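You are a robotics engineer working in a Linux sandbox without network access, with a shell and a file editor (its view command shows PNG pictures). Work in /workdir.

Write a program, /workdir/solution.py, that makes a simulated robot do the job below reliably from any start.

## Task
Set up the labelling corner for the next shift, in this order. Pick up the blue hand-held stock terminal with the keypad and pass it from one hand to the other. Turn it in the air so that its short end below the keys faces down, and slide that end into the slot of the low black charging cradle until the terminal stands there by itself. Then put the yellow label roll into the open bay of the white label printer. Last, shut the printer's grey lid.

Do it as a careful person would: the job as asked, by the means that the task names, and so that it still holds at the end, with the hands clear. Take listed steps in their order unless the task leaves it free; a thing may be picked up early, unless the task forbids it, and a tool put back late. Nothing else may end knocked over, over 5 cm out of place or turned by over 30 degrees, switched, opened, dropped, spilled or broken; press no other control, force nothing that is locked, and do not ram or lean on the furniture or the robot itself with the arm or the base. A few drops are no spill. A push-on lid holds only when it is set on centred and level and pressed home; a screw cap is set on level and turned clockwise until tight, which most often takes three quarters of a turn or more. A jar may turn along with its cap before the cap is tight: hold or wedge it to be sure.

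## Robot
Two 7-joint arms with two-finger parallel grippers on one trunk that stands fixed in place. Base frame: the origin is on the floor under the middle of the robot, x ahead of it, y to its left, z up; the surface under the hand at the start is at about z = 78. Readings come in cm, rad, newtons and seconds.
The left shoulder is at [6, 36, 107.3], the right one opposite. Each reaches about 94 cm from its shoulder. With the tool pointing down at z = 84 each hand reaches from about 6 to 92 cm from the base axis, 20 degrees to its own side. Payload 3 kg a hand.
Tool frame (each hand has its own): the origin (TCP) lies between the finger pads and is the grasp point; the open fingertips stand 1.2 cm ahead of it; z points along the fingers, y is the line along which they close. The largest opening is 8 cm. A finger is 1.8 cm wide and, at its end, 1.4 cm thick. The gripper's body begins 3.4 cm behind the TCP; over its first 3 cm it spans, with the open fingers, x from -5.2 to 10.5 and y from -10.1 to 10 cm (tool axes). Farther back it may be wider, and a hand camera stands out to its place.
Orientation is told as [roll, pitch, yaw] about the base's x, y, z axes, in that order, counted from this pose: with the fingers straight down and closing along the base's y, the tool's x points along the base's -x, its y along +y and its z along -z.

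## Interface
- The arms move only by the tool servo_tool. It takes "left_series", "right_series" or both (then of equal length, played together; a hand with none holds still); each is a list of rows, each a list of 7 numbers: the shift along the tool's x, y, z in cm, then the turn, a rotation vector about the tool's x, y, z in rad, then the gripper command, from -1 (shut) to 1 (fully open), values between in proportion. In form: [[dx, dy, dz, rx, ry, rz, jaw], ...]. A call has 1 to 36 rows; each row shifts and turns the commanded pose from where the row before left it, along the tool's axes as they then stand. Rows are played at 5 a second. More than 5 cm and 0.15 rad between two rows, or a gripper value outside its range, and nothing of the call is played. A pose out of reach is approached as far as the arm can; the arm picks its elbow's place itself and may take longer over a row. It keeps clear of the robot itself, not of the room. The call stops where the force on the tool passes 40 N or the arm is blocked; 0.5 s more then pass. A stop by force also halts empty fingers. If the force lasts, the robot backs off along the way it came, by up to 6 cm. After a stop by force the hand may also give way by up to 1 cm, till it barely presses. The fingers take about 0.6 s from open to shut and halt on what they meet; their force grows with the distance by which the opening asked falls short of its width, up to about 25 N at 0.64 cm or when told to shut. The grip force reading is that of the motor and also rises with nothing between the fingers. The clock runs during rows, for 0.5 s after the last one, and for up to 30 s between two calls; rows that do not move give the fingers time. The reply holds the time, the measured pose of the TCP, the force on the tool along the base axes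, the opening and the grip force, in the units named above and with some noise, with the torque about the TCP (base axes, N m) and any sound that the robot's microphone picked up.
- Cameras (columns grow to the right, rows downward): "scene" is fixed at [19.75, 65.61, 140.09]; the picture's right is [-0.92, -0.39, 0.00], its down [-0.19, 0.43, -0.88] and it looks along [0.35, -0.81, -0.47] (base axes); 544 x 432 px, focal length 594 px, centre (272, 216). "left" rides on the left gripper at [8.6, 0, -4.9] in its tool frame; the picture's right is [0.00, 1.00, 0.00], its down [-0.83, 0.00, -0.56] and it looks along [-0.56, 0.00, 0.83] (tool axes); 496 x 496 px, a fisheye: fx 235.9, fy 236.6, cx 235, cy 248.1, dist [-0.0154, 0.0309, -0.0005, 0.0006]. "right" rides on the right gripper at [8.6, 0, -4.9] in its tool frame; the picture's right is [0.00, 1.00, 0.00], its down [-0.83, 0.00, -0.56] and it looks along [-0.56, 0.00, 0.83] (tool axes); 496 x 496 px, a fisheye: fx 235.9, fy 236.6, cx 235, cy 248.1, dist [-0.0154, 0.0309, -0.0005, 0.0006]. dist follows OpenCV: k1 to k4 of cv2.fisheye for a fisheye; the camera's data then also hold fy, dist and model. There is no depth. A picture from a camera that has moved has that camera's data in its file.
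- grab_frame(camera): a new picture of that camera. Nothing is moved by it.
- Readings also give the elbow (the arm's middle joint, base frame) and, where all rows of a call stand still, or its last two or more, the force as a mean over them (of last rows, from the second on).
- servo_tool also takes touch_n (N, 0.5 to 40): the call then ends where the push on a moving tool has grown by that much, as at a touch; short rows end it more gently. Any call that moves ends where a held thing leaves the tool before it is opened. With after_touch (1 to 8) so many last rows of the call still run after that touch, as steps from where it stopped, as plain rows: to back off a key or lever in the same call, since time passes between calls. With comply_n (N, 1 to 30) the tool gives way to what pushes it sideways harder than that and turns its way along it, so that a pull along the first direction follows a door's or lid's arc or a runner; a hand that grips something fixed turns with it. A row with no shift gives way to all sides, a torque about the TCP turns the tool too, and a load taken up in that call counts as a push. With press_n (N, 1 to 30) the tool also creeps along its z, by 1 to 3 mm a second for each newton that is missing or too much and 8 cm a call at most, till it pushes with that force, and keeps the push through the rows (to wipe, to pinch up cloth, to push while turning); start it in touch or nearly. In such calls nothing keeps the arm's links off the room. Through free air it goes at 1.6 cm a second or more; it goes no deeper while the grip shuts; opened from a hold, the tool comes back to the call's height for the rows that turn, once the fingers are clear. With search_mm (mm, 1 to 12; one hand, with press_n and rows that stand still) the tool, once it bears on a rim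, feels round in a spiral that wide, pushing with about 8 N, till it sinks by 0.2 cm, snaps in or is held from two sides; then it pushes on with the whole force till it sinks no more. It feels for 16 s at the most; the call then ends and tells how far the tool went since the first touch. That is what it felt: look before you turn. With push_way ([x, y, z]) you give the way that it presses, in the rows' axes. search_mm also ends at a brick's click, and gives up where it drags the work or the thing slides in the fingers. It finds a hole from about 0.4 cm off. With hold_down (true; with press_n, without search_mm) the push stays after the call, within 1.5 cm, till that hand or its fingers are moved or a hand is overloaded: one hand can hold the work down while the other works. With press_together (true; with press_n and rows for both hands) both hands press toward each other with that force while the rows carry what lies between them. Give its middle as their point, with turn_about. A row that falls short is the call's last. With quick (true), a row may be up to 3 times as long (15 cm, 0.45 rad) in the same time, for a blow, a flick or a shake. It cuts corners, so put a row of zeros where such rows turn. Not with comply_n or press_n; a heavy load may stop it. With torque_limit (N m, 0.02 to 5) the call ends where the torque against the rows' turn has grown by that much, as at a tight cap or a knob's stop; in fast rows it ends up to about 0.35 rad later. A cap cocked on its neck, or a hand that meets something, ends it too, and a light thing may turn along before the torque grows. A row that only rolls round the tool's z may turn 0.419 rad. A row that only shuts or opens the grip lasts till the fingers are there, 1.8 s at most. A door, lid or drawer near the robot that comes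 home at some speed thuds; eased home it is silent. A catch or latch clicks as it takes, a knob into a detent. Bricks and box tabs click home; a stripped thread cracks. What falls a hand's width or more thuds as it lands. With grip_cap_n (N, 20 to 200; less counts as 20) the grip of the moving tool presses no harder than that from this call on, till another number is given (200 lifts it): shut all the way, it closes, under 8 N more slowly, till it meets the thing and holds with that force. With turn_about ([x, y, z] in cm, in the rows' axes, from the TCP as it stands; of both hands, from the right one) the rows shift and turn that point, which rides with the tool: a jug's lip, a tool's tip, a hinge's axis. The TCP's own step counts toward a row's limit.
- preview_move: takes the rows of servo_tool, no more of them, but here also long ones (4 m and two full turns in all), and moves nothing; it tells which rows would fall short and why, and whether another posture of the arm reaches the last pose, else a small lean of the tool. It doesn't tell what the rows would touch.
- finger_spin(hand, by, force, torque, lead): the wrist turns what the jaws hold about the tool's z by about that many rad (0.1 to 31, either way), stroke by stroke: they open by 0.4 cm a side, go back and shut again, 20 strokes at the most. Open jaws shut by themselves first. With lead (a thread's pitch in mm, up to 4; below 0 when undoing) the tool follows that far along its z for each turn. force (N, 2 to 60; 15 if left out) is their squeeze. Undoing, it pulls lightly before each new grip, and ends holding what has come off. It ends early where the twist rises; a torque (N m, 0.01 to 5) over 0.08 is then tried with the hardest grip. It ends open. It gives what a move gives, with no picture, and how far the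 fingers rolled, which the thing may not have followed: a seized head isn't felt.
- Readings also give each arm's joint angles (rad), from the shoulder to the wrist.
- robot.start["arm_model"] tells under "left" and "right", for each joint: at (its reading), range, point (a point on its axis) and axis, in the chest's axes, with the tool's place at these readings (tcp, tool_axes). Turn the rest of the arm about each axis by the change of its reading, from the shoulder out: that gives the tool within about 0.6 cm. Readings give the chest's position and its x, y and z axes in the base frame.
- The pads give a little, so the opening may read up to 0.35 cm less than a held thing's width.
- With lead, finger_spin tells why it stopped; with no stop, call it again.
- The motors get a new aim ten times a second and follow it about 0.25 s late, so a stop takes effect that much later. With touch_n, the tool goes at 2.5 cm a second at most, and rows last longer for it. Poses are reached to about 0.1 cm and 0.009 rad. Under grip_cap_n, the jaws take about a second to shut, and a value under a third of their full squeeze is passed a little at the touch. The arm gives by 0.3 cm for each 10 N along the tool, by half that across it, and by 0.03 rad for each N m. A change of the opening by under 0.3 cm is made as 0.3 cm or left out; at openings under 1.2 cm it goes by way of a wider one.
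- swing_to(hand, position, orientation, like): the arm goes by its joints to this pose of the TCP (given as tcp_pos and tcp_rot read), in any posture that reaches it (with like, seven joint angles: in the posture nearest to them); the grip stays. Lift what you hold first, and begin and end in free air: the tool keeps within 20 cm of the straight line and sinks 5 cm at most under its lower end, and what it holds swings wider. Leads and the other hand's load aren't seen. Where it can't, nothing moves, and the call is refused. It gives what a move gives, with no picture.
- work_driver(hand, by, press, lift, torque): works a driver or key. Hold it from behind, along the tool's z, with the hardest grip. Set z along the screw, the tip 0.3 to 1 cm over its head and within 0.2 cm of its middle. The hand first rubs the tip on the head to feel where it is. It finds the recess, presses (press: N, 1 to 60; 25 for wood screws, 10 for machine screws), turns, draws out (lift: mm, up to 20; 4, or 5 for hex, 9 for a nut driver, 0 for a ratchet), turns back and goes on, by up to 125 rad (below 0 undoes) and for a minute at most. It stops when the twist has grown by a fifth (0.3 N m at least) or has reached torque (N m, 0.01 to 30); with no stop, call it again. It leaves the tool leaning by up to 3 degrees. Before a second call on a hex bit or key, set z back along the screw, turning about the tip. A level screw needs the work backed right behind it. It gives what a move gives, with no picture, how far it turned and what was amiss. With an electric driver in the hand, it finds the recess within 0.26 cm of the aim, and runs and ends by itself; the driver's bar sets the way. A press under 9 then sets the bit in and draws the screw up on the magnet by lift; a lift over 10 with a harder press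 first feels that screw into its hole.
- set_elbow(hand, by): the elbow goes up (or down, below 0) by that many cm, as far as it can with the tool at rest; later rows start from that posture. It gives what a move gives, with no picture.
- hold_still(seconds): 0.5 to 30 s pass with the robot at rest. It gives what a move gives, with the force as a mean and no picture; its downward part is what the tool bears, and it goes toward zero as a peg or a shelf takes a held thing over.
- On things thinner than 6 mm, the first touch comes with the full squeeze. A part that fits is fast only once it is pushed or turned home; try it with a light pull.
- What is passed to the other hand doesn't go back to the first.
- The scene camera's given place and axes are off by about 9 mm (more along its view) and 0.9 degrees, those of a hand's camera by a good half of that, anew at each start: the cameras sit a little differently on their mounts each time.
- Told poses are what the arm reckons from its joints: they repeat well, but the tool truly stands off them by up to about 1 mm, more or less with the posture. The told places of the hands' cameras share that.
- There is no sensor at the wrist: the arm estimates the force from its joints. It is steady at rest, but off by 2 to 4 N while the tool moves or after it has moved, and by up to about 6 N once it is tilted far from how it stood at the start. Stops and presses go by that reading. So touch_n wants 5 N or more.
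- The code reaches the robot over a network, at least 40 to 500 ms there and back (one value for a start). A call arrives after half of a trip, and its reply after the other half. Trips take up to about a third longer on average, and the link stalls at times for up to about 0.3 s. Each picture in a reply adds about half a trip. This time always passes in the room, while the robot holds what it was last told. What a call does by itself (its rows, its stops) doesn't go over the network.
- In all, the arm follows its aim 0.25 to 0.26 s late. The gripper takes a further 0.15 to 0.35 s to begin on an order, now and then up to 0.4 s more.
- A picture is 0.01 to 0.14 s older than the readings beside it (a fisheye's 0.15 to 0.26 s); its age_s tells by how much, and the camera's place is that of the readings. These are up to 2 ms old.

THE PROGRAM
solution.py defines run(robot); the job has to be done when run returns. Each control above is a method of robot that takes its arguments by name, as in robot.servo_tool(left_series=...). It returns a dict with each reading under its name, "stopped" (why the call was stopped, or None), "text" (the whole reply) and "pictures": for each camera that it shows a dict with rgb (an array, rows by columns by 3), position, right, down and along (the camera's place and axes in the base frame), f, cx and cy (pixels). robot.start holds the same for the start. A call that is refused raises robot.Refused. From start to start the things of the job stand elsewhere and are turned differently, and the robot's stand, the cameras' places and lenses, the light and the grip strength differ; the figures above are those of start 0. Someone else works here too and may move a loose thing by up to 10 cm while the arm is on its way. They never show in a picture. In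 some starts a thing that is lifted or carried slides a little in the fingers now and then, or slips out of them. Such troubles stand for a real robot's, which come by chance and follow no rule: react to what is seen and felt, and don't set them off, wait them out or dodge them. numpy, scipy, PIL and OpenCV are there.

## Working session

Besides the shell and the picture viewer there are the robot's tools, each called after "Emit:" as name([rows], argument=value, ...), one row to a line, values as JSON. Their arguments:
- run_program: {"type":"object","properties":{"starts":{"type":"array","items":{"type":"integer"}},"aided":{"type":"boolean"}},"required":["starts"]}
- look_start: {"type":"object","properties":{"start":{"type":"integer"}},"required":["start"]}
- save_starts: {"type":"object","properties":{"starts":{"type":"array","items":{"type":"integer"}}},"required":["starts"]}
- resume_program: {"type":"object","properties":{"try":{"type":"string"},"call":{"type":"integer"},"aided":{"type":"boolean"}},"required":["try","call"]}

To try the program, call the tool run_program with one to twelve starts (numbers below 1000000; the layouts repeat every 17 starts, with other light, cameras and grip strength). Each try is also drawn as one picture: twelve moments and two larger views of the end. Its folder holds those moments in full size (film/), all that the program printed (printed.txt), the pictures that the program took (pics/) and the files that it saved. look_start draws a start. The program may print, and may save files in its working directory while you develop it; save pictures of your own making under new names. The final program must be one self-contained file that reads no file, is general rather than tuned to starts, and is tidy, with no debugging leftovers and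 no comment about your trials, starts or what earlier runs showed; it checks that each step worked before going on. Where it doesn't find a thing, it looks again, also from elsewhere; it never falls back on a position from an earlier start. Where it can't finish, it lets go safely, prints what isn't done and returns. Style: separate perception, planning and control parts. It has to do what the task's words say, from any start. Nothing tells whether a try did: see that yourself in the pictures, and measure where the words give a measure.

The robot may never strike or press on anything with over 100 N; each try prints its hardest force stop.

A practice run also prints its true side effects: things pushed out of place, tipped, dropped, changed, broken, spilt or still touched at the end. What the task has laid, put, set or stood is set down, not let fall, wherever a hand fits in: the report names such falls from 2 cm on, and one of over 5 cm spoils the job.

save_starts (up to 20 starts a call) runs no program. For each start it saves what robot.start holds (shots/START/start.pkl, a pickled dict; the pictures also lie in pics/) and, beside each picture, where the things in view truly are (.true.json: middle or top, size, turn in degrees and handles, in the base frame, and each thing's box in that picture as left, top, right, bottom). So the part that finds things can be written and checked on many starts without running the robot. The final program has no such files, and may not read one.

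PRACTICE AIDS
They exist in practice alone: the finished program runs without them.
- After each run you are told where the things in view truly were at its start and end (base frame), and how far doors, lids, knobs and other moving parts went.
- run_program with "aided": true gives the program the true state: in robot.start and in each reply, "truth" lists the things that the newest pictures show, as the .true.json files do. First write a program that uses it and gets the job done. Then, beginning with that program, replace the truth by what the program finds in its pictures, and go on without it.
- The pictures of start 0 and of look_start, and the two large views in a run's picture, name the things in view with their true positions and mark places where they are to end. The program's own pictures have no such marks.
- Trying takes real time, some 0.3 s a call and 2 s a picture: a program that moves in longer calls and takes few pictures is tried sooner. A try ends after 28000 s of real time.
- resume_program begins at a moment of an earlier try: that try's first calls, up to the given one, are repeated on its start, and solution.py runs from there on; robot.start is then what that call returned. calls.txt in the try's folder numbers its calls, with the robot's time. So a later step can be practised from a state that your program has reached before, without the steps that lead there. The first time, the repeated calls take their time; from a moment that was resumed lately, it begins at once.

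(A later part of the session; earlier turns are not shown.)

```bash
cd /workdir && cat src/c_fit.py src/d_find.py
```

```text
# ======================================================================================
# Perception: pictures, and fitting shapes to them
# ======================================================================================

PIXEL = 1 / 236
LENS_CIRCLE = 1.08
MOUNT_SPREAD = np.array([0.2, 0.2, 0.3, 0.007, 0.007, 0.007])
FAINTEST_EDGE = np.array([0.012, 0.008, 0.008])
ON_COUNTER = (3.0, 0.02, 0.5, 0.001)
LEANING = (0.5, 0.5, 0.05, 0.05)
IN_FINGERS = (1.5, 0.1, 0.3, 0.01)
FEWEST_EDGES = 25


def ramp(value, none, full):
    return np.clip((value - none) / (full - none), 0.0, 1.0)


class Mount:
    """Where a camera is told to sit on its tool, and the twist by which it is truly off."""

    def __init__(self, picture, tool):
        left, _, right = np.linalg.svd(np.array([picture["right"], picture["down"], picture["along"]]).T)
        self.told = tool.inverse() @ Pose(picture["position"], left @ right)
        self.first, self.error = np.zeros(6), np.zeros(6)


class View:
    """One picture of a hand's fisheye camera, with the pose and opening of that hand."""

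    def __init__(self, picture, mount, tool, opening):
        self.told = tool @ mount.told
        self.mount, self.tool, self.gripper = mount, tool, gripper_shape(opening)
        self.focal = np.array([picture["f"], picture.get("fy", picture["f"])])
        self.centre = np.array([picture["cx"], picture["cy"]])
        self.lens = np.r_[np.array(picture["dist"])[::-1], 1.0]
        self.blinds = placed(self.gripper, tool)
        self.channels = self._channels(picture["rgb"])
        self.paints = self._paints(self.channels)
        self.bare = self._bare(self.channels)
        self.size = np.array(self.channels.shape[1::-1])

    @staticmethod
    def _channels(rgb):
        """Brightness, blueness and yellowness, with the bright grey surfaces taken as (1, 0, 0)."""
        colour = cv2.GaussianBlur(rgb.astype(np.float32), (0, 0), 0.7)
        pixels = colour[::4, ::4].reshape(-1, 3)
        level = pixels.min(1)
        white = np.median(pixels[level >= np.percentile(level, 75)], axis=0)
        red, green, blue = np.moveaxis(colour / np.maximum(white, 1.0), -1, 0)
        return np.dstack([(red + green + blue) / 3, blue - red, (red + green) / 2 - blue])

    @staticmethod
    def _paints(channels):
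        """How well, from 0 to 1, each pixel passes for pale, blue, yellow and black."""
        grey = channels[..., GREY]
        blue, yellow = channels[..., BLUE] / (grey + 0.1), channels[..., YELLOW] / (grey + 0.1)
        greenish = blue + yellow
        return np.dstack([ramp(grey, 0.35, 0.6) * ramp(np.abs(blue), 0.35, 0.2),
                          ramp(blue, 0.25, 0.42) * ramp(blue - 2 * greenish, 0.08, 0.2) * ramp(grey, 0.12, 0.25),
                          ramp(yellow - 2 * np.abs(greenish), 0.15, 0.4), ramp(grey, 0.35, 0.18)])

    @staticmethod
    def _bare(channels):
        """1 where the picture shows a wide, plain, pale surface such as the counter's."""
        level = np.log(channels[..., GREY] + 0.15)
        detail = np.abs(cv2.GaussianBlur(level, (0, 0), 1.2) - cv2.GaussianBlur(level, (0, 0), 2.6))
        grey, blue, _ = np.moveaxis(cv2.GaussianBlur(channels, (0, 0), 1.2), -1, 0)
        plain = (detail < 0.016) & (grey > 0.33) & (np.abs(blue) < 0.16 * (grey + 0.1))
        brush = cv2.getStructuringElement(cv2.MORPH_ELLIPSE, (13, 13))
        regions, _ = ndimage.label(cv2.morphologyEx(plain.astype(np.uint8), cv2.MORPH_OPEN, brush))
        wide = (np.bincount(regions.ravel()) > 2000)[regions] & (regions > 0)
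        return cv2.dilate(wide.astype(np.float32), np.ones((5, 5), np.uint8))

    @property
    def pose(self):
        return self.told.nudged(self.mount.error)

    def pixels(self, rays):
        """Where directions in the base frame show in the picture, and whether they do."""
        local = rays @ self.pose.R
        side = np.maximum(np.hypot(local[..., 0], local[..., 1]), 1e-9)
        angle = np.arctan2(side, local[..., 2])
        radius = angle * np.polyval(self.lens, np.minimum(angle, 1.6) ** 2)
        spot = local[..., :2] * (radius / side)[..., None] * self.focal + self.centre
        return spot, (angle < LENS_CIRCLE) & ((spot > 1) & (spot < self.size - 2)).all(-1)

    def rays(self, spots):
        flat = (np.asarray(spots, float) - self.centre) / self.focal
        radius = np.maximum(np.linalg.norm(flat, axis=-1), 1e-9)
        angle = radius
        for _ in range(6):
            angle = radius / np.polyval(self.lens, angle ** 2)
        local = np.concatenate([flat * (np.sin(angle) / radius)[..., None], np.cos(angle)[..., None]], -1)
        return local @ self.pose.R.T

    def along(self, rays, image=None):
        """The picture's values along a two-dimensional array of directions."""
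        spot, inside = self.pixels(rays)
        spot = spot.astype(np.float32)
        return cv2.remap(self.channels if image is None else image, spot[..., 0], spot[..., 1],
                         cv2.INTER_LINEAR), inside

    def at(self, points, image=None):
        """The picture's values at a two-dimensional array of points, and which of them it shows."""
        origin = self.pose.p
        rays = points - origin
        values, inside = self.along(rays, image)
        hidden = ray_hits(self.blinds, origin, rays.reshape(-1, 3), 0.0, 1.0, 0.3)
        return values, inside & ~hidden.reshape(inside.shape)


Edges = namedtuple("Edges", "index point across channel sign")
Matches = namedtuple("Matches", "index point normal weight")


def visible_edges(shape, pose, view, hiders):
    """The edge samples that the view should show, each with the direction across its edge."""
    eye = pose.inverse() @ view.pose.p
    sight = unit(shape.point - eye)
    across = unit(np.cross(shape.tangent, sight))
    facing_a, facing_b = dot(shape.a, sight) < 0, dot(shape.b, sight) < 0
    corner, mark = shape.kind == CORNER, shape.kind == MARK
    crease = corner & facing_a & facing_b
    outline = (corner & (facing_a != facing_b)) | (shape.kind == BARREL)
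    outward = np.where(mark[:, None], shape.b, np.where(crease[:, None], shape.b - shape.a, shape.a + shape.b))
    across *= np.where((dot(across, outward) < 0) & (shape.kind != BARREL), -1, 1)[:, None]
    point = shape.point + shape.radius[:, None] * np.where(crease[:, None], unit(shape.a + shape.b), across)
    channel, sign = shape.channel.copy(), np.where(crease, shape.crease, shape.outline)

    # The rim of a coloured thing's pale end stands out by its brightness only.
    pale_end = outline & corner & facing_a & (shape.crease > 0)
    channel[pale_end], sign[pale_end] = GREY, 0
    # Against the thing itself an outline may be lighter or darker.
    ray, distance = unit(point - eye), np.linalg.norm(point - eye, axis=1)
    sign[outline & ray_hits(shape.solids, eye, unit(point + 0.35 * across - eye), 0.0, 1e3, 0.0)] = 0

    shown = outline | (crease & (shape.crease != 0)) | (mark & (dot(shape.a, sight) < -0.12))
    shown &= np.abs(dot(shape.tangent, sight)) < 0.96
    if shape is not view.gripper:
        shown &= ~ray_hits(shape.solids, eye, ray, 0.0, distance, -0.1 - 0.3 * shape.radius[corner].max())
        shown &= ~ray_hits(view.blinds + hiders, view.pose.p, ray @ pose.R.T, 0.0, distance - 0.3, 0.2)
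    shown &= view.pixels(ray @ pose.R.T)[1]
    return Edges(np.flatnonzero(shown), pose @ point[shown], across[shown] @ pose.R.T, channel[shown], sign[shown])


def match_edges(shape, pose, view, reach, hiders):
    """Looks up to `reach` cm to both sides of every expected edge for the one in the picture.

    A match is a plane through the camera in which the point should lie; weight 0 means none.
    """
    edges = visible_edges(shape, pose, view, hiders)
    count = len(edges.index)
    if count == 0:
        return Matches(edges.index, edges.point, edges.across, np.zeros(0))
    sight = edges.point - view.pose.p
    span = np.maximum(reach / np.linalg.norm(sight, axis=1), 3 * PIXEL)
    sight = unit(sight)
    across = unit(edges.across - dot(edges.across, sight)[:, None] * sight)
    steps = np.linspace(-1, 1, 31)
    rays = sight[:, None] + (span[:, None] * steps)[..., None] * across[:, None]
    beside = 1.2 * PIXEL * np.cross(sight, across)[:, None]
    values, inside = view.along(rays)
    values = (values + view.along(rays + beside)[0] + view.along(rays - beside)[0]) / 3
    rows = np.arange(count)
    profile = ndimage.gaussian_filter1d(values[rows, :, edges.channel], 1.0, axis=1, mode="nearest")
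    stride = span * (steps[1] - steps[0])
    slope = np.gradient(profile, axis=1) / np.minimum(stride / PIXEL, 1.0)[:, None]
    slope = np.where(edges.sign[:, None] == 0, np.abs(slope), slope * edges.sign[:, None])
    before, here, after = slope[:, :-2], slope[:, 1:-1], slope[:, 2:]
    peaks = (here >= before) & (here > after) & inside[:, 1:-1] & (here > FAINTEST_EDGE[edges.channel, None])
    merit = np.where(peaks, here * np.exp(-1.5 * steps[1:-1] ** 2), 0.0)
    best = merit.argmax(1)
    before, here, after = before[rows, best], here[rows, best], after[rows, best]
    fine = np.clip(0.5 * (after - before) / np.maximum(2 * here - before - after, 1e-9), -0.5, 0.5)
    offset = span * steps[1:-1][best] + fine * stride
    weight = np.where(merit[rows, best] > 0, np.minimum(here / (4 * FAINTEST_EDGE[edges.channel]), 1.0), 0.0)
    return Matches(edges.index, edges.point, unit(across - offset[:, None] * sight), weight)


class Guess:
    """A thing's pose while it is being fitted to some views.

    It lies on a plane with the given normal; `leeway` tells how far it may slide, lift, turn
    and tip there. `hiders` are the solids that may stand in front of it.
    """

    def __init__(self, shape, pose, views, normal, leeway, hiders=()):
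        self.shape, self.pose, self.first, self.views, self.hiders = shape, pose, pose, views, list(hiders)
        along = np.outer(normal @ pose.R, normal @ pose.R)
        slide, lift, spin, tip = np.array(leeway) ** -2.0
        self.stiffness = block_diag(slide * (np.eye(3) - along) + lift * along,
                                    tip * (np.eye(3) - along) + spin * along)
        if shape is ROLL:
            self.stiffness[5, 5] += 1e8

    def matches(self, reach):
        return [(view, match_edges(self.shape, self.pose, view, reach, self.hiders)) for view in self.views]

    def support(self):
        """The share of the expected edges that the pictures show where the guess has them."""
        seen = expected = 0
        for view, found in self.matches(0.4):
            sight = found.point - view.pose.p
            slack = np.maximum(1.3 * PIXEL * np.linalg.norm(sight, axis=1), 0.15)
            seen += np.sum((np.abs(dot(found.normal, sight)) < slack) * np.minimum(2 * found.weight, 1.0))
            expected += len(found.index)
        return seen / max(expected, FEWEST_EDGES)

    def fitted(self, reaches=(1.2, 0.8, 0.5, 0.3, 0.3)):
        fit([self], reaches)
        return self


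def fit(guesses, reaches, mounts=()):
    """Moves the guesses, and the cameras' mounts where given, onto the pictures' edges."""
    slot = {item: slice(6 * i, 6 * i + 6) for i, item in enumerate([*guesses, *mounts])}
    stiffness = block_diag(*[guess.stiffness for guess in guesses], *[np.diag(MOUNT_SPREAD ** -2.0)] * len(mounts))
    for reach in reaches:
        blocks = []
        for guess in guesses:
            for view, found in guess.matches(reach):
                camera, axes = view.pose, guess.pose.R
                sight = found.point - camera.p
                distance = np.linalg.norm(sight, axis=1)
                pull = found.normal / distance[:, None]
                jacobian = np.zeros((len(distance), len(stiffness)))
                jacobian[:, slot[guess]] = np.hstack([pull @ axes, np.cross(found.point - guess.pose.p, pull) @ axes])
                if view.mount in mounts:
                    jacobian[:, slot[view.mount]] = -np.hstack([pull @ camera.R, np.cross(sight, pull) @ camera.R])
                blocks.append((jacobian, dot(pull, sight), found.weight / (PIXEL ** 2 + (0.1 / distance) ** 2),
                               np.maximum(0.25 * reach / distance, 0.8 * PIXEL)))
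        jacobian, error, weight, tolerance = (np.concatenate(part) for part in zip(*blocks))
        strayed = np.concatenate([guess.first.twist_to(guess.pose) for guess in guesses]
                                 + [mount.error - mount.first for mount in mounts])
        step = np.zeros(len(stiffness))
        for _ in range(5):
            weighted = jacobian.T * (weight / (1 + ((error + jacobian @ step) / tolerance) ** 2))
            step = -np.linalg.solve(weighted @ jacobian + stiffness, weighted @ error + stiffness @ strayed)
        for guess in guesses:
            guess.pose = guess.pose.nudged(step[slot[guess]])
        for mount in mounts:
            mount.error = mount.error + step[slot[mount]]


def seat_camera(views):
    """Finds roughly how a camera sits on its mount from where its own open fingers show."""
    mount = views[0].mount
    mount.error = np.zeros(6)
    edges = [visible_edges(view.gripper, view.tool, view, []) for view in views]
    best = np.zeros(3)
    for span in (1.4, 0.25):
        steps = np.linspace(-span, span, 15)
        shifts = best + np.stack(np.meshgrid(steps, steps, 1.5 * steps), -1).reshape(-1, 3)
        merit = 0.0
        for view, edge in zip(views, edges):
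            sight = edge.point - view.told.p - (shifts @ view.told.R.T)[:, None]
            outer, inner = (view.along(sight + side * edge.across)[0][..., GREY] for side in (0.12, -0.12))
            change = outer - inner
            merit += np.where(edge.sign == 0, 0.5 * np.abs(change), change * edge.sign).clip(-0.25, 0.25).sum(1)
        best = shifts[merit.argmax()]
    mount.first = mount.error = np.r_[best, np.zeros(3)]


# ======================================================================================
# Perception: finding things on the counter
# ======================================================================================

PALE, BLACK = 0, 3
CELL = 0.5
MAP_X, MAP_Y = np.arange(10.0, 100.0, CELL), np.arange(-55.0, 40.0, CELL)
# The support above which a fit is beyond doubt.
SURE = {TERMINAL: 0.78, ROLL: 0.72, PRINTER: 0.75, CRADLE: 0.62}

# A patch of colour that a thing shows from above: its height, its spots (x, y), the paint, and
# whether the spots have that paint or lack it.
Swatch = namedtuple("Swatch", "height spots paint present")
# One way to rest on the counter: the thing's pose at yaw 0, the yaws that differ, and its look.
Rest = namedtuple("Rest", "pose yaws swatches")


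def block(x0, x1, y0, y1):
    return np.stack(np.meshgrid(np.arange(x0, x1 + 0.01, CELL), np.arange(y0, y1 + 0.01, CELL)), -1).reshape(-1, 2)


def frame(x, y):
    spots = block(-x, x, -y, y)
    return spots[(np.abs(spots) > [x - 0.3, y - 0.3]).any(1)]


def disc(inner, outer, centres=((0.0, 0.0),)):
    spots = block(-8, 8, -8, 8)
    radius = np.linalg.norm(spots, axis=1)
    return np.concatenate([spots[(radius >= inner) & (radius <= outer)] + centre for centre in centres])


ALL_YAWS = np.radians(np.arange(0.0, 360.0, 7.5))
PRINTER_KEYS = ((-9.5, -4.0), (-9.5, 4.0))
ON_EDGE = [Swatch(7.0, block(-7, 7, -0.5, 0.5), BLUE, True), Swatch(3.5, block(-7, 7, -0.5, 0.5), BLUE, True),
           Swatch(7.0, frame(9.5, 2.5), BLUE, False)]
RESTS = {
    TERMINAL: [
        Rest(Pose(1.2 * Z), ALL_YAWS, [Swatch(2.4, block(-7, 1.5, -3, 3), BLUE, True),
                                       Swatch(2.4, block(3, 6, -2, 2), BLUE, False),
                                       Swatch(2.4, block(3, 7, -3, 3), PALE, False),
                                       Swatch(1.2, frame(10, 5.5), BLUE, False)]),
        Rest(Pose(1.2 * Z, turn(np.pi * X)), ALL_YAWS, [Swatch(2.4, block(-7, 7, -3, 3), BLUE, True),
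                                                        Swatch(2.4, block(3, 6, -2, 2), BLUE, True),
                                                        Swatch(2.4, block(-6, -3, -2, 2), BLUE, True),
                                                        Swatch(1.2, frame(10, 5.5), BLUE, False)]),
        Rest(Pose(3.5 * Z, turn(np.pi / 2 * X)), ALL_YAWS, ON_EDGE),
        Rest(Pose(3.5 * Z, turn(-np.pi / 2 * X)), ALL_YAWS, ON_EDGE)],
    ROLL: [
        Rest(Pose(3.1 * Z), [0.0], [Swatch(0.7, disc(0, 2.8), YELLOW, True), Swatch(6.2, disc(1.7, 2.7), PALE, True),
                                    Swatch(6.2, disc(0, 0.8), PALE, False)]),
        Rest(Pose(3.1 * Z, turn(np.pi / 2 * Y)), ALL_YAWS[:24], [Swatch(5.7, block(-2.5, 2.5, -2, 2), YELLOW, True),
                                                                 Swatch(3.1, disc(5.5, 6), YELLOW, False)])],
    CRADLE: [
        Rest(Pose(), ALL_YAWS, [Swatch(1.8, frame(4.5, 4.5), BLACK, True),
                                Swatch(7.7, block(2, 2.5, -4.5, 4.5), PALE, False),
                                Swatch(1.8, block(-6.5, -5.5, -5, 5), BLACK, False),
                                Swatch(1.8, block(-5, -1, -7, -6), BLACK, False),
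                                Swatch(1.8, block(-5, -1, 6, 7), BLACK, False)])],
    PRINTER: [
        Rest(Pose(), ALL_YAWS, [Swatch(9.0, disc(0, 0.5, PRINTER_KEYS), PALE, False),
                                Swatch(9.0, disc(1.4, 1.8, PRINTER_KEYS), PALE, True),
                                Swatch(9.0, block(-10.5, -8.5, -2, 2), PALE, True),
                                Swatch(3.5, block(-16, -13, -3.5, 3.5), PALE, False),
                                Swatch(3.5, np.r_[block(-16, -13, -6, -5), block(-16, -13, 5, 6)], PALE, True),
                                Swatch(9.0, np.r_[block(-4, 4, -5.5, -5.5), block(-4, 4, 5.5, 5.5)], PALE, True)])]}


def plane(height):
    return np.stack(np.broadcast_arrays(MAP_X[:, None], MAP_Y[None, :], COUNTER_Z + height), -1)


def paint_map(views, height):
    """The paints of a level plane as the views see it; near views count most."""
    points = plane(height)
    total, weights = 0.0, 1e-9
    for view in views:
        paints, shown = view.at(points, view.paints)
        weight = (shown / np.linalg.norm(points - view.pose.p, axis=-1) ** 2)[..., None]
        total, weights = total + weight * paints, weights + weight
    return (total / weights).astype(np.float32)


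def likely_poses(rest, maps, level):
    """The poses at which the paint maps look most like this rest, each with its score."""
    scores = np.ones((len(rest.yaws), len(MAP_X), len(MAP_Y)), np.float32)
    for score, yaw in zip(scores, rest.yaws):
        for swatch in rest.swatches:
            cells = np.round(swatch.spots @ turn(yaw * Z)[:2, :2].T / CELL).astype(int)
            middle = np.abs(cells).max()
            kernel = np.zeros((2 * middle + 1,) * 2, np.float32)
            np.add.at(kernel, tuple((cells + middle).T), 1 / len(cells))
            share = cv2.filter2D(maps[swatch.height][..., swatch.paint], -1, kernel, borderType=cv2.BORDER_CONSTANT)
            score *= ramp(share if swatch.present else 1 - share, 0.2, 0.95)
    peaks = np.argwhere((scores == ndimage.maximum_filter(scores, 7, mode="wrap")) & (scores > 0.02))
    peaks = peaks[np.argsort(-scores[tuple(peaks.T)])[:6]]
    return [(scores[k, i, j], Pose([MAP_X[i], MAP_Y[j], COUNTER_Z + level], turn(rest.yaws[k] * Z)) @ rest.pose)
            for k, i, j in peaks]


def search(shape, views, hiders, level=0.0):
    """The best guess of where the thing rests, `level` above the counter, or None."""
    heights = {swatch.height for rest in RESTS[shape] for swatch in rest.swatches}
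    maps = {height: paint_map(views, level + height) for height in heights}
    seeds = [seed for rest in RESTS[shape] for seed in likely_poses(rest, maps, level)]
    best, best_merit = None, 0.0
    for score, pose in sorted(seeds, key=lambda seed: -seed[0])[:10]:
        guess = Guess(shape, pose, views, Z, ON_COUNTER, hiders).fitted()
        share = guess.support()
        trace("seed", shape.name, score, share, guess.pose)
        if share > 0.65 * SURE[shape] and share * score ** 0.25 > best_merit:
            best, best_merit = guess, share * score ** 0.25
    return best


def pose_in_hand(shape, view, expected, hiders):
    """Where a held thing is in the tool's frame, or None; it may have slid between the pads."""
    slides = [np.zeros(6)] + [np.array([x, 0, z, 0, angle, 0]) for angle in (0.0, -0.2, 0.2, -0.45, 0.45)
                              for x, z in ((0, 0), (0, 1.5), (0, -1.5), (1.5, 0), (-1.5, 0), (3, 0), (-3, 0))][1:]
    best, best_share = None, 0.65 * SURE[shape]
    for slide in slides:
        start = view.tool.nudged(slide) @ expected
        guess = Guess(shape, start, [view], view.tool.R[:, 1], IN_FINGERS, hiders).fitted((1.0, 0.6, 0.4, 0.3, 0.2))
        share = guess.support()
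        if share > best_share:
            best, best_share = view.tool.inverse() @ guess.pose, share
        if share > SURE[shape]:
            break
    trace("in hand", shape.name, best_share, best and expected.twist_to(best))
    return best
```

```bash
cd /workdir && cat src/e_world.py src/f_plan.py
```

```text
# ======================================================================================
# Perception: what is known of the counter
# ======================================================================================

ROOM_ORIGIN = np.array([10.0, -55.0, COUNTER_Z])
ROOM_CELLS = (86, 95, 34)
TALLEST_CLUTTER = 22


class World:
    """The poses of the job's things that stand free, and the room that other things leave."""

    def __init__(self):
        self.poses = {}
        self.lid_angle = LID_OPEN
        self.room = np.full(ROOM_CELLS, 99.0)

    def bodies(self, without=()):
        """The solids of every known thing, by thing."""
        poses = dict(self.poses)
        if PRINTER in poses:
            poses[LID] = lid_pose(poses[PRINTER], self.lid_angle)
        return [placed(shape, pose) for shape, pose in poses.items() if shape not in without]

    def solids(self, without=()):
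        return [solid for body in self.bodies(without) for solid in body]

    def guess(self, shape, pose, views):
        return Guess(shape, pose, views, Z, ON_COUNTER, self.solids([shape]))

    def in_sight(self, shape, view):
        edges = visible_edges(shape, self.poses[shape], view, self.solids([shape]))
        return len(edges.index) > FEWEST_EDGES

    def follow(self, shape, views):
        """Refits a thing where it last stood, and tells whether it is surely still there."""
        guess = self.guess(shape, self.poses[shape], views).fitted()
        share = guess.support()
        trace("follow", shape.name, share, guess.pose)
        if share > SURE[shape]:
            self.poses[shape] = guess.pose
        return share > SURE[shape]

    def find(self, shape, views):
        """Looks for a thing where it last stood, then on the whole counter and on the printer."""
        if shape in self.poses and self.follow(shape, views):
            return True
        for level in (0.0, BAY_RIM) if shape in (TERMINAL, ROLL) else (0.0,):
            guess = search(shape, views, self.solids([shape]), level)
            if guess and (level == 0.0 or self.over_printer(guess.pose.p)):
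                self.poses[shape] = guess.pose
                return True
        return False

    def over_printer(self, point):
        if PRINTER not in self.poses:
            return False
        x, y, _ = self.poses[PRINTER].inverse() @ point
        return -12 < x < 6 and abs(y) < 6.5

    def calibrate(self, views):
        """Fits the cameras' mounts and the known things together."""
        guesses = [self.guess(shape, pose, views) for shape, pose in self.poses.items()]
        fit(guesses, (0.8, 0.5, 0.3, 0.3, 0.2), list(dict.fromkeys(view.mount for view in views)))
        self.poses = {guess.shape: guess.pose for guess in guesses}
        trace("calibrated", *[(guess.shape.name, guess.support(), guess.pose) for guess in guesses])

    def map_clutter(self, views):
        """Whatever keeps the bare counter out of sight, and isn't known, counts as an obstacle."""
        cells = ROOM_ORIGIN + np.moveaxis(np.indices(ROOM_CELLS[:2] + (TALLEST_CLUTTER,)), 0, -1)
        free, looked_at = np.zeros(cells.shape[:3], bool), np.zeros(cells.shape[:2], bool)
        for view in views:
            bare, shown = (part.reshape(free.shape) for part in view.at(cells.reshape(len(cells), -1, 3), view.bare))
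            free |= shown & (bare > 0.5)
            sight = cells[:, :, 0].reshape(-1, 3) - view.pose.p
            behind_known = ray_hits(self.solids(), view.pose.p, sight, 0.0, 1.0, 1.5).reshape(looked_at.shape)
            looked_at |= shown[..., 0] & ~behind_known
        past_front_edge = np.cumsum(free[..., 0], axis=0) > 0
        heights = np.cumprod(~free, axis=2).sum(2) * ndimage.binary_opening(
            looked_at & past_front_edge & ~free[..., 0], np.ones((2, 2)))
        taken = np.arange(ROOM_CELLS[2]) < heights[..., None]
        if taken.any():
            self.room = ndimage.distance_transform_edt(~taken) - ndimage.distance_transform_edt(taken) - 0.5
        trace("clutter", heights)

    def gaps(self, points, without=()):
        """How near the points come to the clutter and to each known thing."""
        gaps = [ndimage.map_coordinates(self.room, (points - ROOM_ORIGIN).T, order=1, mode="nearest").min()]
        for body in self.bodies(without):
            beyond = np.array([np.abs(solid.pose.inverse() @ points) - solid.half for solid in body])
            gaps.append((np.linalg.norm(beyond.clip(0), axis=-1) + beyond.max(-1).clip(None, 0)).min())
        return np.array(gaps)

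    def terminal_is_docked(self, views):
        cradle = self.poses[CRADLE]
        for seat in SEATS:
            guess = Guess(TERMINAL, cradle @ seat, views, Z, LEANING, self.solids([TERMINAL])).fitted()
            trace("docked?", guess.support(), (cradle @ seat).twist_to(guess.pose))
            if guess.support() > 0.8 * SURE[TERMINAL] and guess.pose.near(cradle @ seat, 1.0, 0.15):
                self.poses[TERMINAL] = guess.pose
                return True
        return False

    def roll_is_in_bay(self, views):
        printer = self.poses[PRINTER]
        starts = [Pose([x, y, BAY_FLOOR], turn(yaw * Z)) @ rest.pose for rest in RESTS[ROLL]
                  for yaw in rest.yaws[::4] for x, y in ((0, 0), (1, 1), (1, -1), (-1, 1), (-1, -1))]
        for start in starts:
            guess = self.guess(ROLL, printer @ start, views).fitted()
            inside = np.abs(printer.inverse() @ guess.pose.p)[:2].max() < 2.2
            trace("in bay?", guess.support(), printer.inverse() @ guess.pose)
            if inside and guess.support() > 0.8 * SURE[ROLL]:
                self.poses[ROLL] = guess.pose
                return True
        return False

    def measure_lid(self, views):
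        """Takes the lid's angle as the one at which its edges show best."""
        angles = np.radians(np.arange(0.0, 108.0, 1.5))
        printer = self.poses[PRINTER]
        shares = [Guess(LID, lid_pose(printer, angle), views, Z, ON_COUNTER, placed(PRINTER, printer)).support()
                  for angle in angles]
        trace("lid", np.degrees(angles[np.argmax(shares)]), np.array(shares[::4]), max(shares))
        self.lid_angle = angles[np.argmax(shares)]


# ======================================================================================
# Planning
# ======================================================================================

MARGIN = 2.5
LOWEST_YAW = {"left": np.radians(-255), "right": np.radians(-105)}


def station(position, yaw=0.0, pitch=0.0, roll=0.0):
    return Pose(position, tool_axes(*np.radians([yaw, pitch, roll])))


# Poses high over the counter from which a hand's camera overlooks it, and where a hand waits.
LOOKOUTS = {
    "left": [station((52, 24, 108), -15, -8), station((62, 22, 104), -70, 5), station((58, 9, 104), 0, 10, -20),
             station((42, 12, 106), 0, 20), station((48, 0, 106), -30, 10)],
    "right": [station((44, -20, 108), 0, 22), station((57, -24, 106), 0, -3), station((52, -14, 104), 60, 15),
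              station((57, -2, 104), -25, 5), station((38, 2, 104), 20, 15), station((38, -32, 106), 0, 10)]}
FIRST_LOOKS = {"left": 3, "right": 4}
PARKING = {"left": station((44, 36, 112), -20), "right": station((42, -28, 112), 20)}

# A way to take a thing: the tool's pose in the thing's frame, the thing's width between the
# fingers, and how much less it is liked than the best one.
Grip = namedtuple("Grip", "tool width dislike")


def box_points(low, high, gap=1.7):
    ticks = [np.linspace(a, b, int(np.ceil(abs(b - a) / gap)) + 1) for a, b in zip(low, high)]
    return np.stack(np.meshgrid(*ticks), -1).reshape(-1, 3)


def hand_points(opening, load=None, held=None):
    """Points all over a hand and what it holds, in the tool's frame."""
    parts = [box_points((-3.2, -10.2, -9.0), (3.2, 10.2, -3.4)), box_points((-5.2, -2.5, -9.0), (10.5, 2.5, -3.4)),
             box_points((-6.0, -6.0, -24.0), (6.0, 6.0, -12.0), 3.0)]
    for side in (-1, 1):
        parts += [box_points((-0.9, side * opening / 2, -1.0), (0.9, side * (opening / 2 + 1.4), FINGERTIP)),
                  box_points((-1.0, side * opening / 2, -3.4), (1.0, side * (opening / 2 + 2.6), -2.0))]
    if load:
        parts.append(held @ body_points(load))
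    return np.concatenate(parts)


def body_points(shape):
    half = TERMINAL_HALF if shape is TERMINAL else np.array([2.7, 2.7, ROLL_HALF])
    return box_points(-half, half)


def between(start, end, step, swing):
    """Poses from start (left out) to end, at most `step` cm and `swing` rad apart."""
    rotvec = rotvec_of(end.R @ start.R.T)
    count = max(1, int(np.ceil(max(np.linalg.norm(end.p - start.p) / step, np.linalg.norm(rotvec) / swing))))
    return [Pose(start.p + part * (end.p - start.p), turn(part * rotvec) @ start.R)
            for part in np.arange(1, count + 1) / count]


def crowding(world, poses, points, without=()):
    """0 where the points keep their margin from everything at all these poses, else more."""
    cloud = np.concatenate([pose @ points for pose in poses])
    into_counter = max(0.0, COUNTER_Z + 0.15 - cloud[:, 2].min())
    return (np.clip(MARGIN - world.gaps(cloud, without), 0.0, None) ** 2).sum() + 100 * into_counter


def wrist_yaw(side, pose):
    return wrapped(heading(-pose.R[:, 0]), LOWEST_YAW[side])


def turning_stops(side, start, end):
    """The stops on the way to `end` that keep a wide turn within the wrist's range."""
    swing = wrist_yaw(side, end) - wrist_yaw(side, start)
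    upright = start.R[2, 2] < -0.6 and end.R[2, 2] < -0.6
    if not upright or abs(swing) < 2.4:
        return [end]
    return [Pose((start.p + end.p) / 2, turn(swing / 2 * Z) @ start.R), end]


def clear_way(world, side, start, end, points):
    """Stops that lead from start to end, rising as little as keeps the hand off everything."""
    ways = []
    for rise in (0.0, 2.0, 4.0, 7.0, 10.0, 14.0, 19.0, 25.0):
        height = min(start.p[2], end.p[2]) + rise
        first, last = (pose.at_height(max(pose.p[2], height)) for pose in (start, end))
        stops = [first] + turning_stops(side, first, last)
        crossing = [pose for a, b in zip(stops, stops[1:]) for pose in between(a, b, 2.5, 0.2)]
        cost = crowding(world, crossing, points)
        ways.append((cost + 0.08 * rise, stops + [end]))
        if cost == 0:
            break
    return min(ways, key=lambda way: way[0])[1]


def lookout_over(point):
    return Pose([np.clip(point[0] - 2, 34, 64), np.clip(point[1], -30, 22), COUNTER_Z + 25], tool_axes(0.0, 0.1))


def grip_from_above(place, up, camera_side, lean):
    return Pose(place, np.column_stack([camera_side, np.cross(camera_side, up), -up]) @ turn(np.radians(lean) * Y))


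def terminal_grips(pose, for_passing):
    """Grips that keep off the keys and leave free the end that is needed next."""
    axis = np.abs(pose.R[2]).argmax()
    up = np.eye(3)[axis] * np.sign(pose.R[2, axis])
    flat = axis == 2
    width, top = (2 * TERMINAL_HALF[1], 0.5) if flat else (2 * TERMINAL_HALF[2], 1.8)
    if for_passing:
        places, leans = ((-1.2, -0.5, -2.5, -4.0) if flat else (-5.8,)), (8, 0, -8)
    else:
        places, leans = (4.6, 5.5), (38, 30, 20, 10)
    return [Grip(grip_from_above(along * X + (top + rise) * up, up, -X, lean), width, 0.3 * (i + j) + 2 * rise)
            for i, along in enumerate(places) for j, lean in enumerate(leans) for rise in (0.0, 0.2, 0.5)]


def roll_grips(pose, side, liked_yaw):
    """Shallow grips, because the fingers reach only a little way into the bay."""
    up = pose.R[2]
    if abs(up[2]) > 0.9:
        yaws = np.arange(LOWEST_YAW[side], LOWEST_YAW[side] + 5.4, np.radians(7.5))
        depth = 0.6
    else:
        yaws = wrapped(heading(pose.R[:, 2]) + np.array([-0.5, 0.5]) * np.pi, LOWEST_YAW[side])
        depth = 0.9
    return [Grip(pose.inverse() @ Pose(pose.p + (ROLL_HALF - depth) * Z, tool_axes(yaw)), 2 * ROLL_RADIUS,
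                 0.8 * abs(yaw - liked_yaw)) for yaw in yaws]


def ranked_grips(world, shape, grips):
    """The grips, the roomiest and best liked first."""
    points = hand_points(FULL_OPENING)

    def cost(grip):
        tool = world.poses[shape] @ grip.tool
        return grip.dislike + crowding(world, [tool.shifted(rise * Z) for rise in (0, 3, 6, 10)], points, [shape])

    return sorted(grips, key=cost)


def taking_pose(terminal):
    """The second hand's grip on the faces of the terminal's screen end, in the terminal's frame."""
    upper_face = np.sign(terminal.R[2, 2])
    return Pose((TERMINAL_HALF[0] - 2.6) * X, np.column_stack([upper_face * Y, -upper_face * Z, -X]))


def meeting_places(world, held):
    """Poses of the terminal for the pass: low, over bare counter, screen end to the left hand."""
    places = []
    for x, y, flip in product((42, 38, 46, 34), (0, 4, -4, 8, -8), (0.0, np.pi)):
        axes = turn(np.radians(25) * X) @ turn(np.pi / 2 * Z) @ turn(flip * X)
        terminal = Pose((x, y, COUNTER_Z + 16), axes)
        giver, taker = terminal @ held.inverse(), terminal @ taking_pose(terminal)
        if giver.R[2, 2] > 0.3 or giver.R[0, 2] < -0.7:
            continue
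        cost = (crowding(world, [giver], hand_points(FULL_OPENING))
                + crowding(world, [taker, taker.nudged([0, 0, -7, 0, 0, 0])], hand_points(FULL_OPENING))
                + 0.3 * crowding(world, [Pose((x, y, COUNTER_Z + 2), turn(np.pi / 2 * Z))], body_points(TERMINAL)))
        places.append((cost + 0.04 * np.hypot(x - 42, y), terminal))
    return [terminal for _, terminal in sorted(places, key=lambda place: place[0])]


def docking_stops(world, seat, held):
    """Tool poses: upright well before the cradle, just before it, over the slot, and seated."""
    cradle = world.poses[CRADLE]
    seated = cradle @ seat @ held.inverse()
    over = seated.shifted((SLOT_MOUTH - SLOT_FLOOR + 1.0) * Z)
    return [over.shifted(-22 * cradle.R[:, 0] + 2 * Z), over.shifted(-5.5 * cradle.R[:, 0]), over, seated]


def loading_stops(world, held, short_by):
    """Tool poses: before the printer, over the bay, and with the roll on the bay's floor."""
    printer = world.poses[PRINTER]
    axes = printer.R @ TOOL_DOWN
    down = Pose(printer @ [-short_by, 0.0, BAY_FLOOR + ROLL_HALF] - axes @ (held.p * [1, 0, 1]), axes)
    over = down.shifted((BAY_RIM - BAY_FLOOR + 1.8) * Z)
    return [over.shifted(-18 * printer.R[:, 0]), over, down]


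def lid_contact(printer, angle, radius, off, across, axes):
    """The tool's pose with its fingertips `off` above the lid's outer face."""
    return Pose(lid_pose(printer, angle) @ [-radius, across, off] - FINGERTIP * axes[:, 2], axes)


def lid_strokes(printer, side):
    """Ways to hook shut fingers behind the open lid and draw it down, the plainest first."""
    own_side = 1 if side == "left" else -1
    for pitch, yaw, across in ((-25, 0, 0), (-30, 15, 2), (-38, 20, 3), (-45, 25, 3)):
        def stop(angle, off):
            part = min(1.0, angle / np.radians(70))
            axes = printer.R @ tool_axes(*np.radians([-own_side * yaw * part, pitch * part]))
            return lid_contact(printer, angle, 10.2, off, own_side * across * part, axes)
        behind = stop(LID_OPEN, 2.8)
        yield [behind.shifted(4.5 * Z), behind] + [stop(np.radians(a), 1.5) for a in (90, 70, 50, 30, 10)]


def setting_down_places(world, side, shape, held):
    """Tool poses that stand a held thing on bare counter, the roomiest first."""
    axes = tool_axes(0.0) @ held.R
    axis = np.abs(axes[2]).argmax()
    up = axes[:, axis] * np.sign(axes[2, axis])
    level = turn(unit(np.cross(up, Z)) * np.arccos(min(up[2], 1.0))) @ tool_axes(0.0)
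    points = hand_points(FULL_OPENING, shape, held)
    height = COUNTER_Z - (body_points(shape) @ (level @ held.R).T + level @ held.p)[:, 2].min()
    own_side = 1 if side == "left" else -1
    places = [Pose((x, own_side * y, height), level) for x, y in product((42, 36, 48), (6, 12, 0, -6))]
    return sorted(places, key=lambda place: crowding(world, [place.shifted(0.5 * Z)], points))
```

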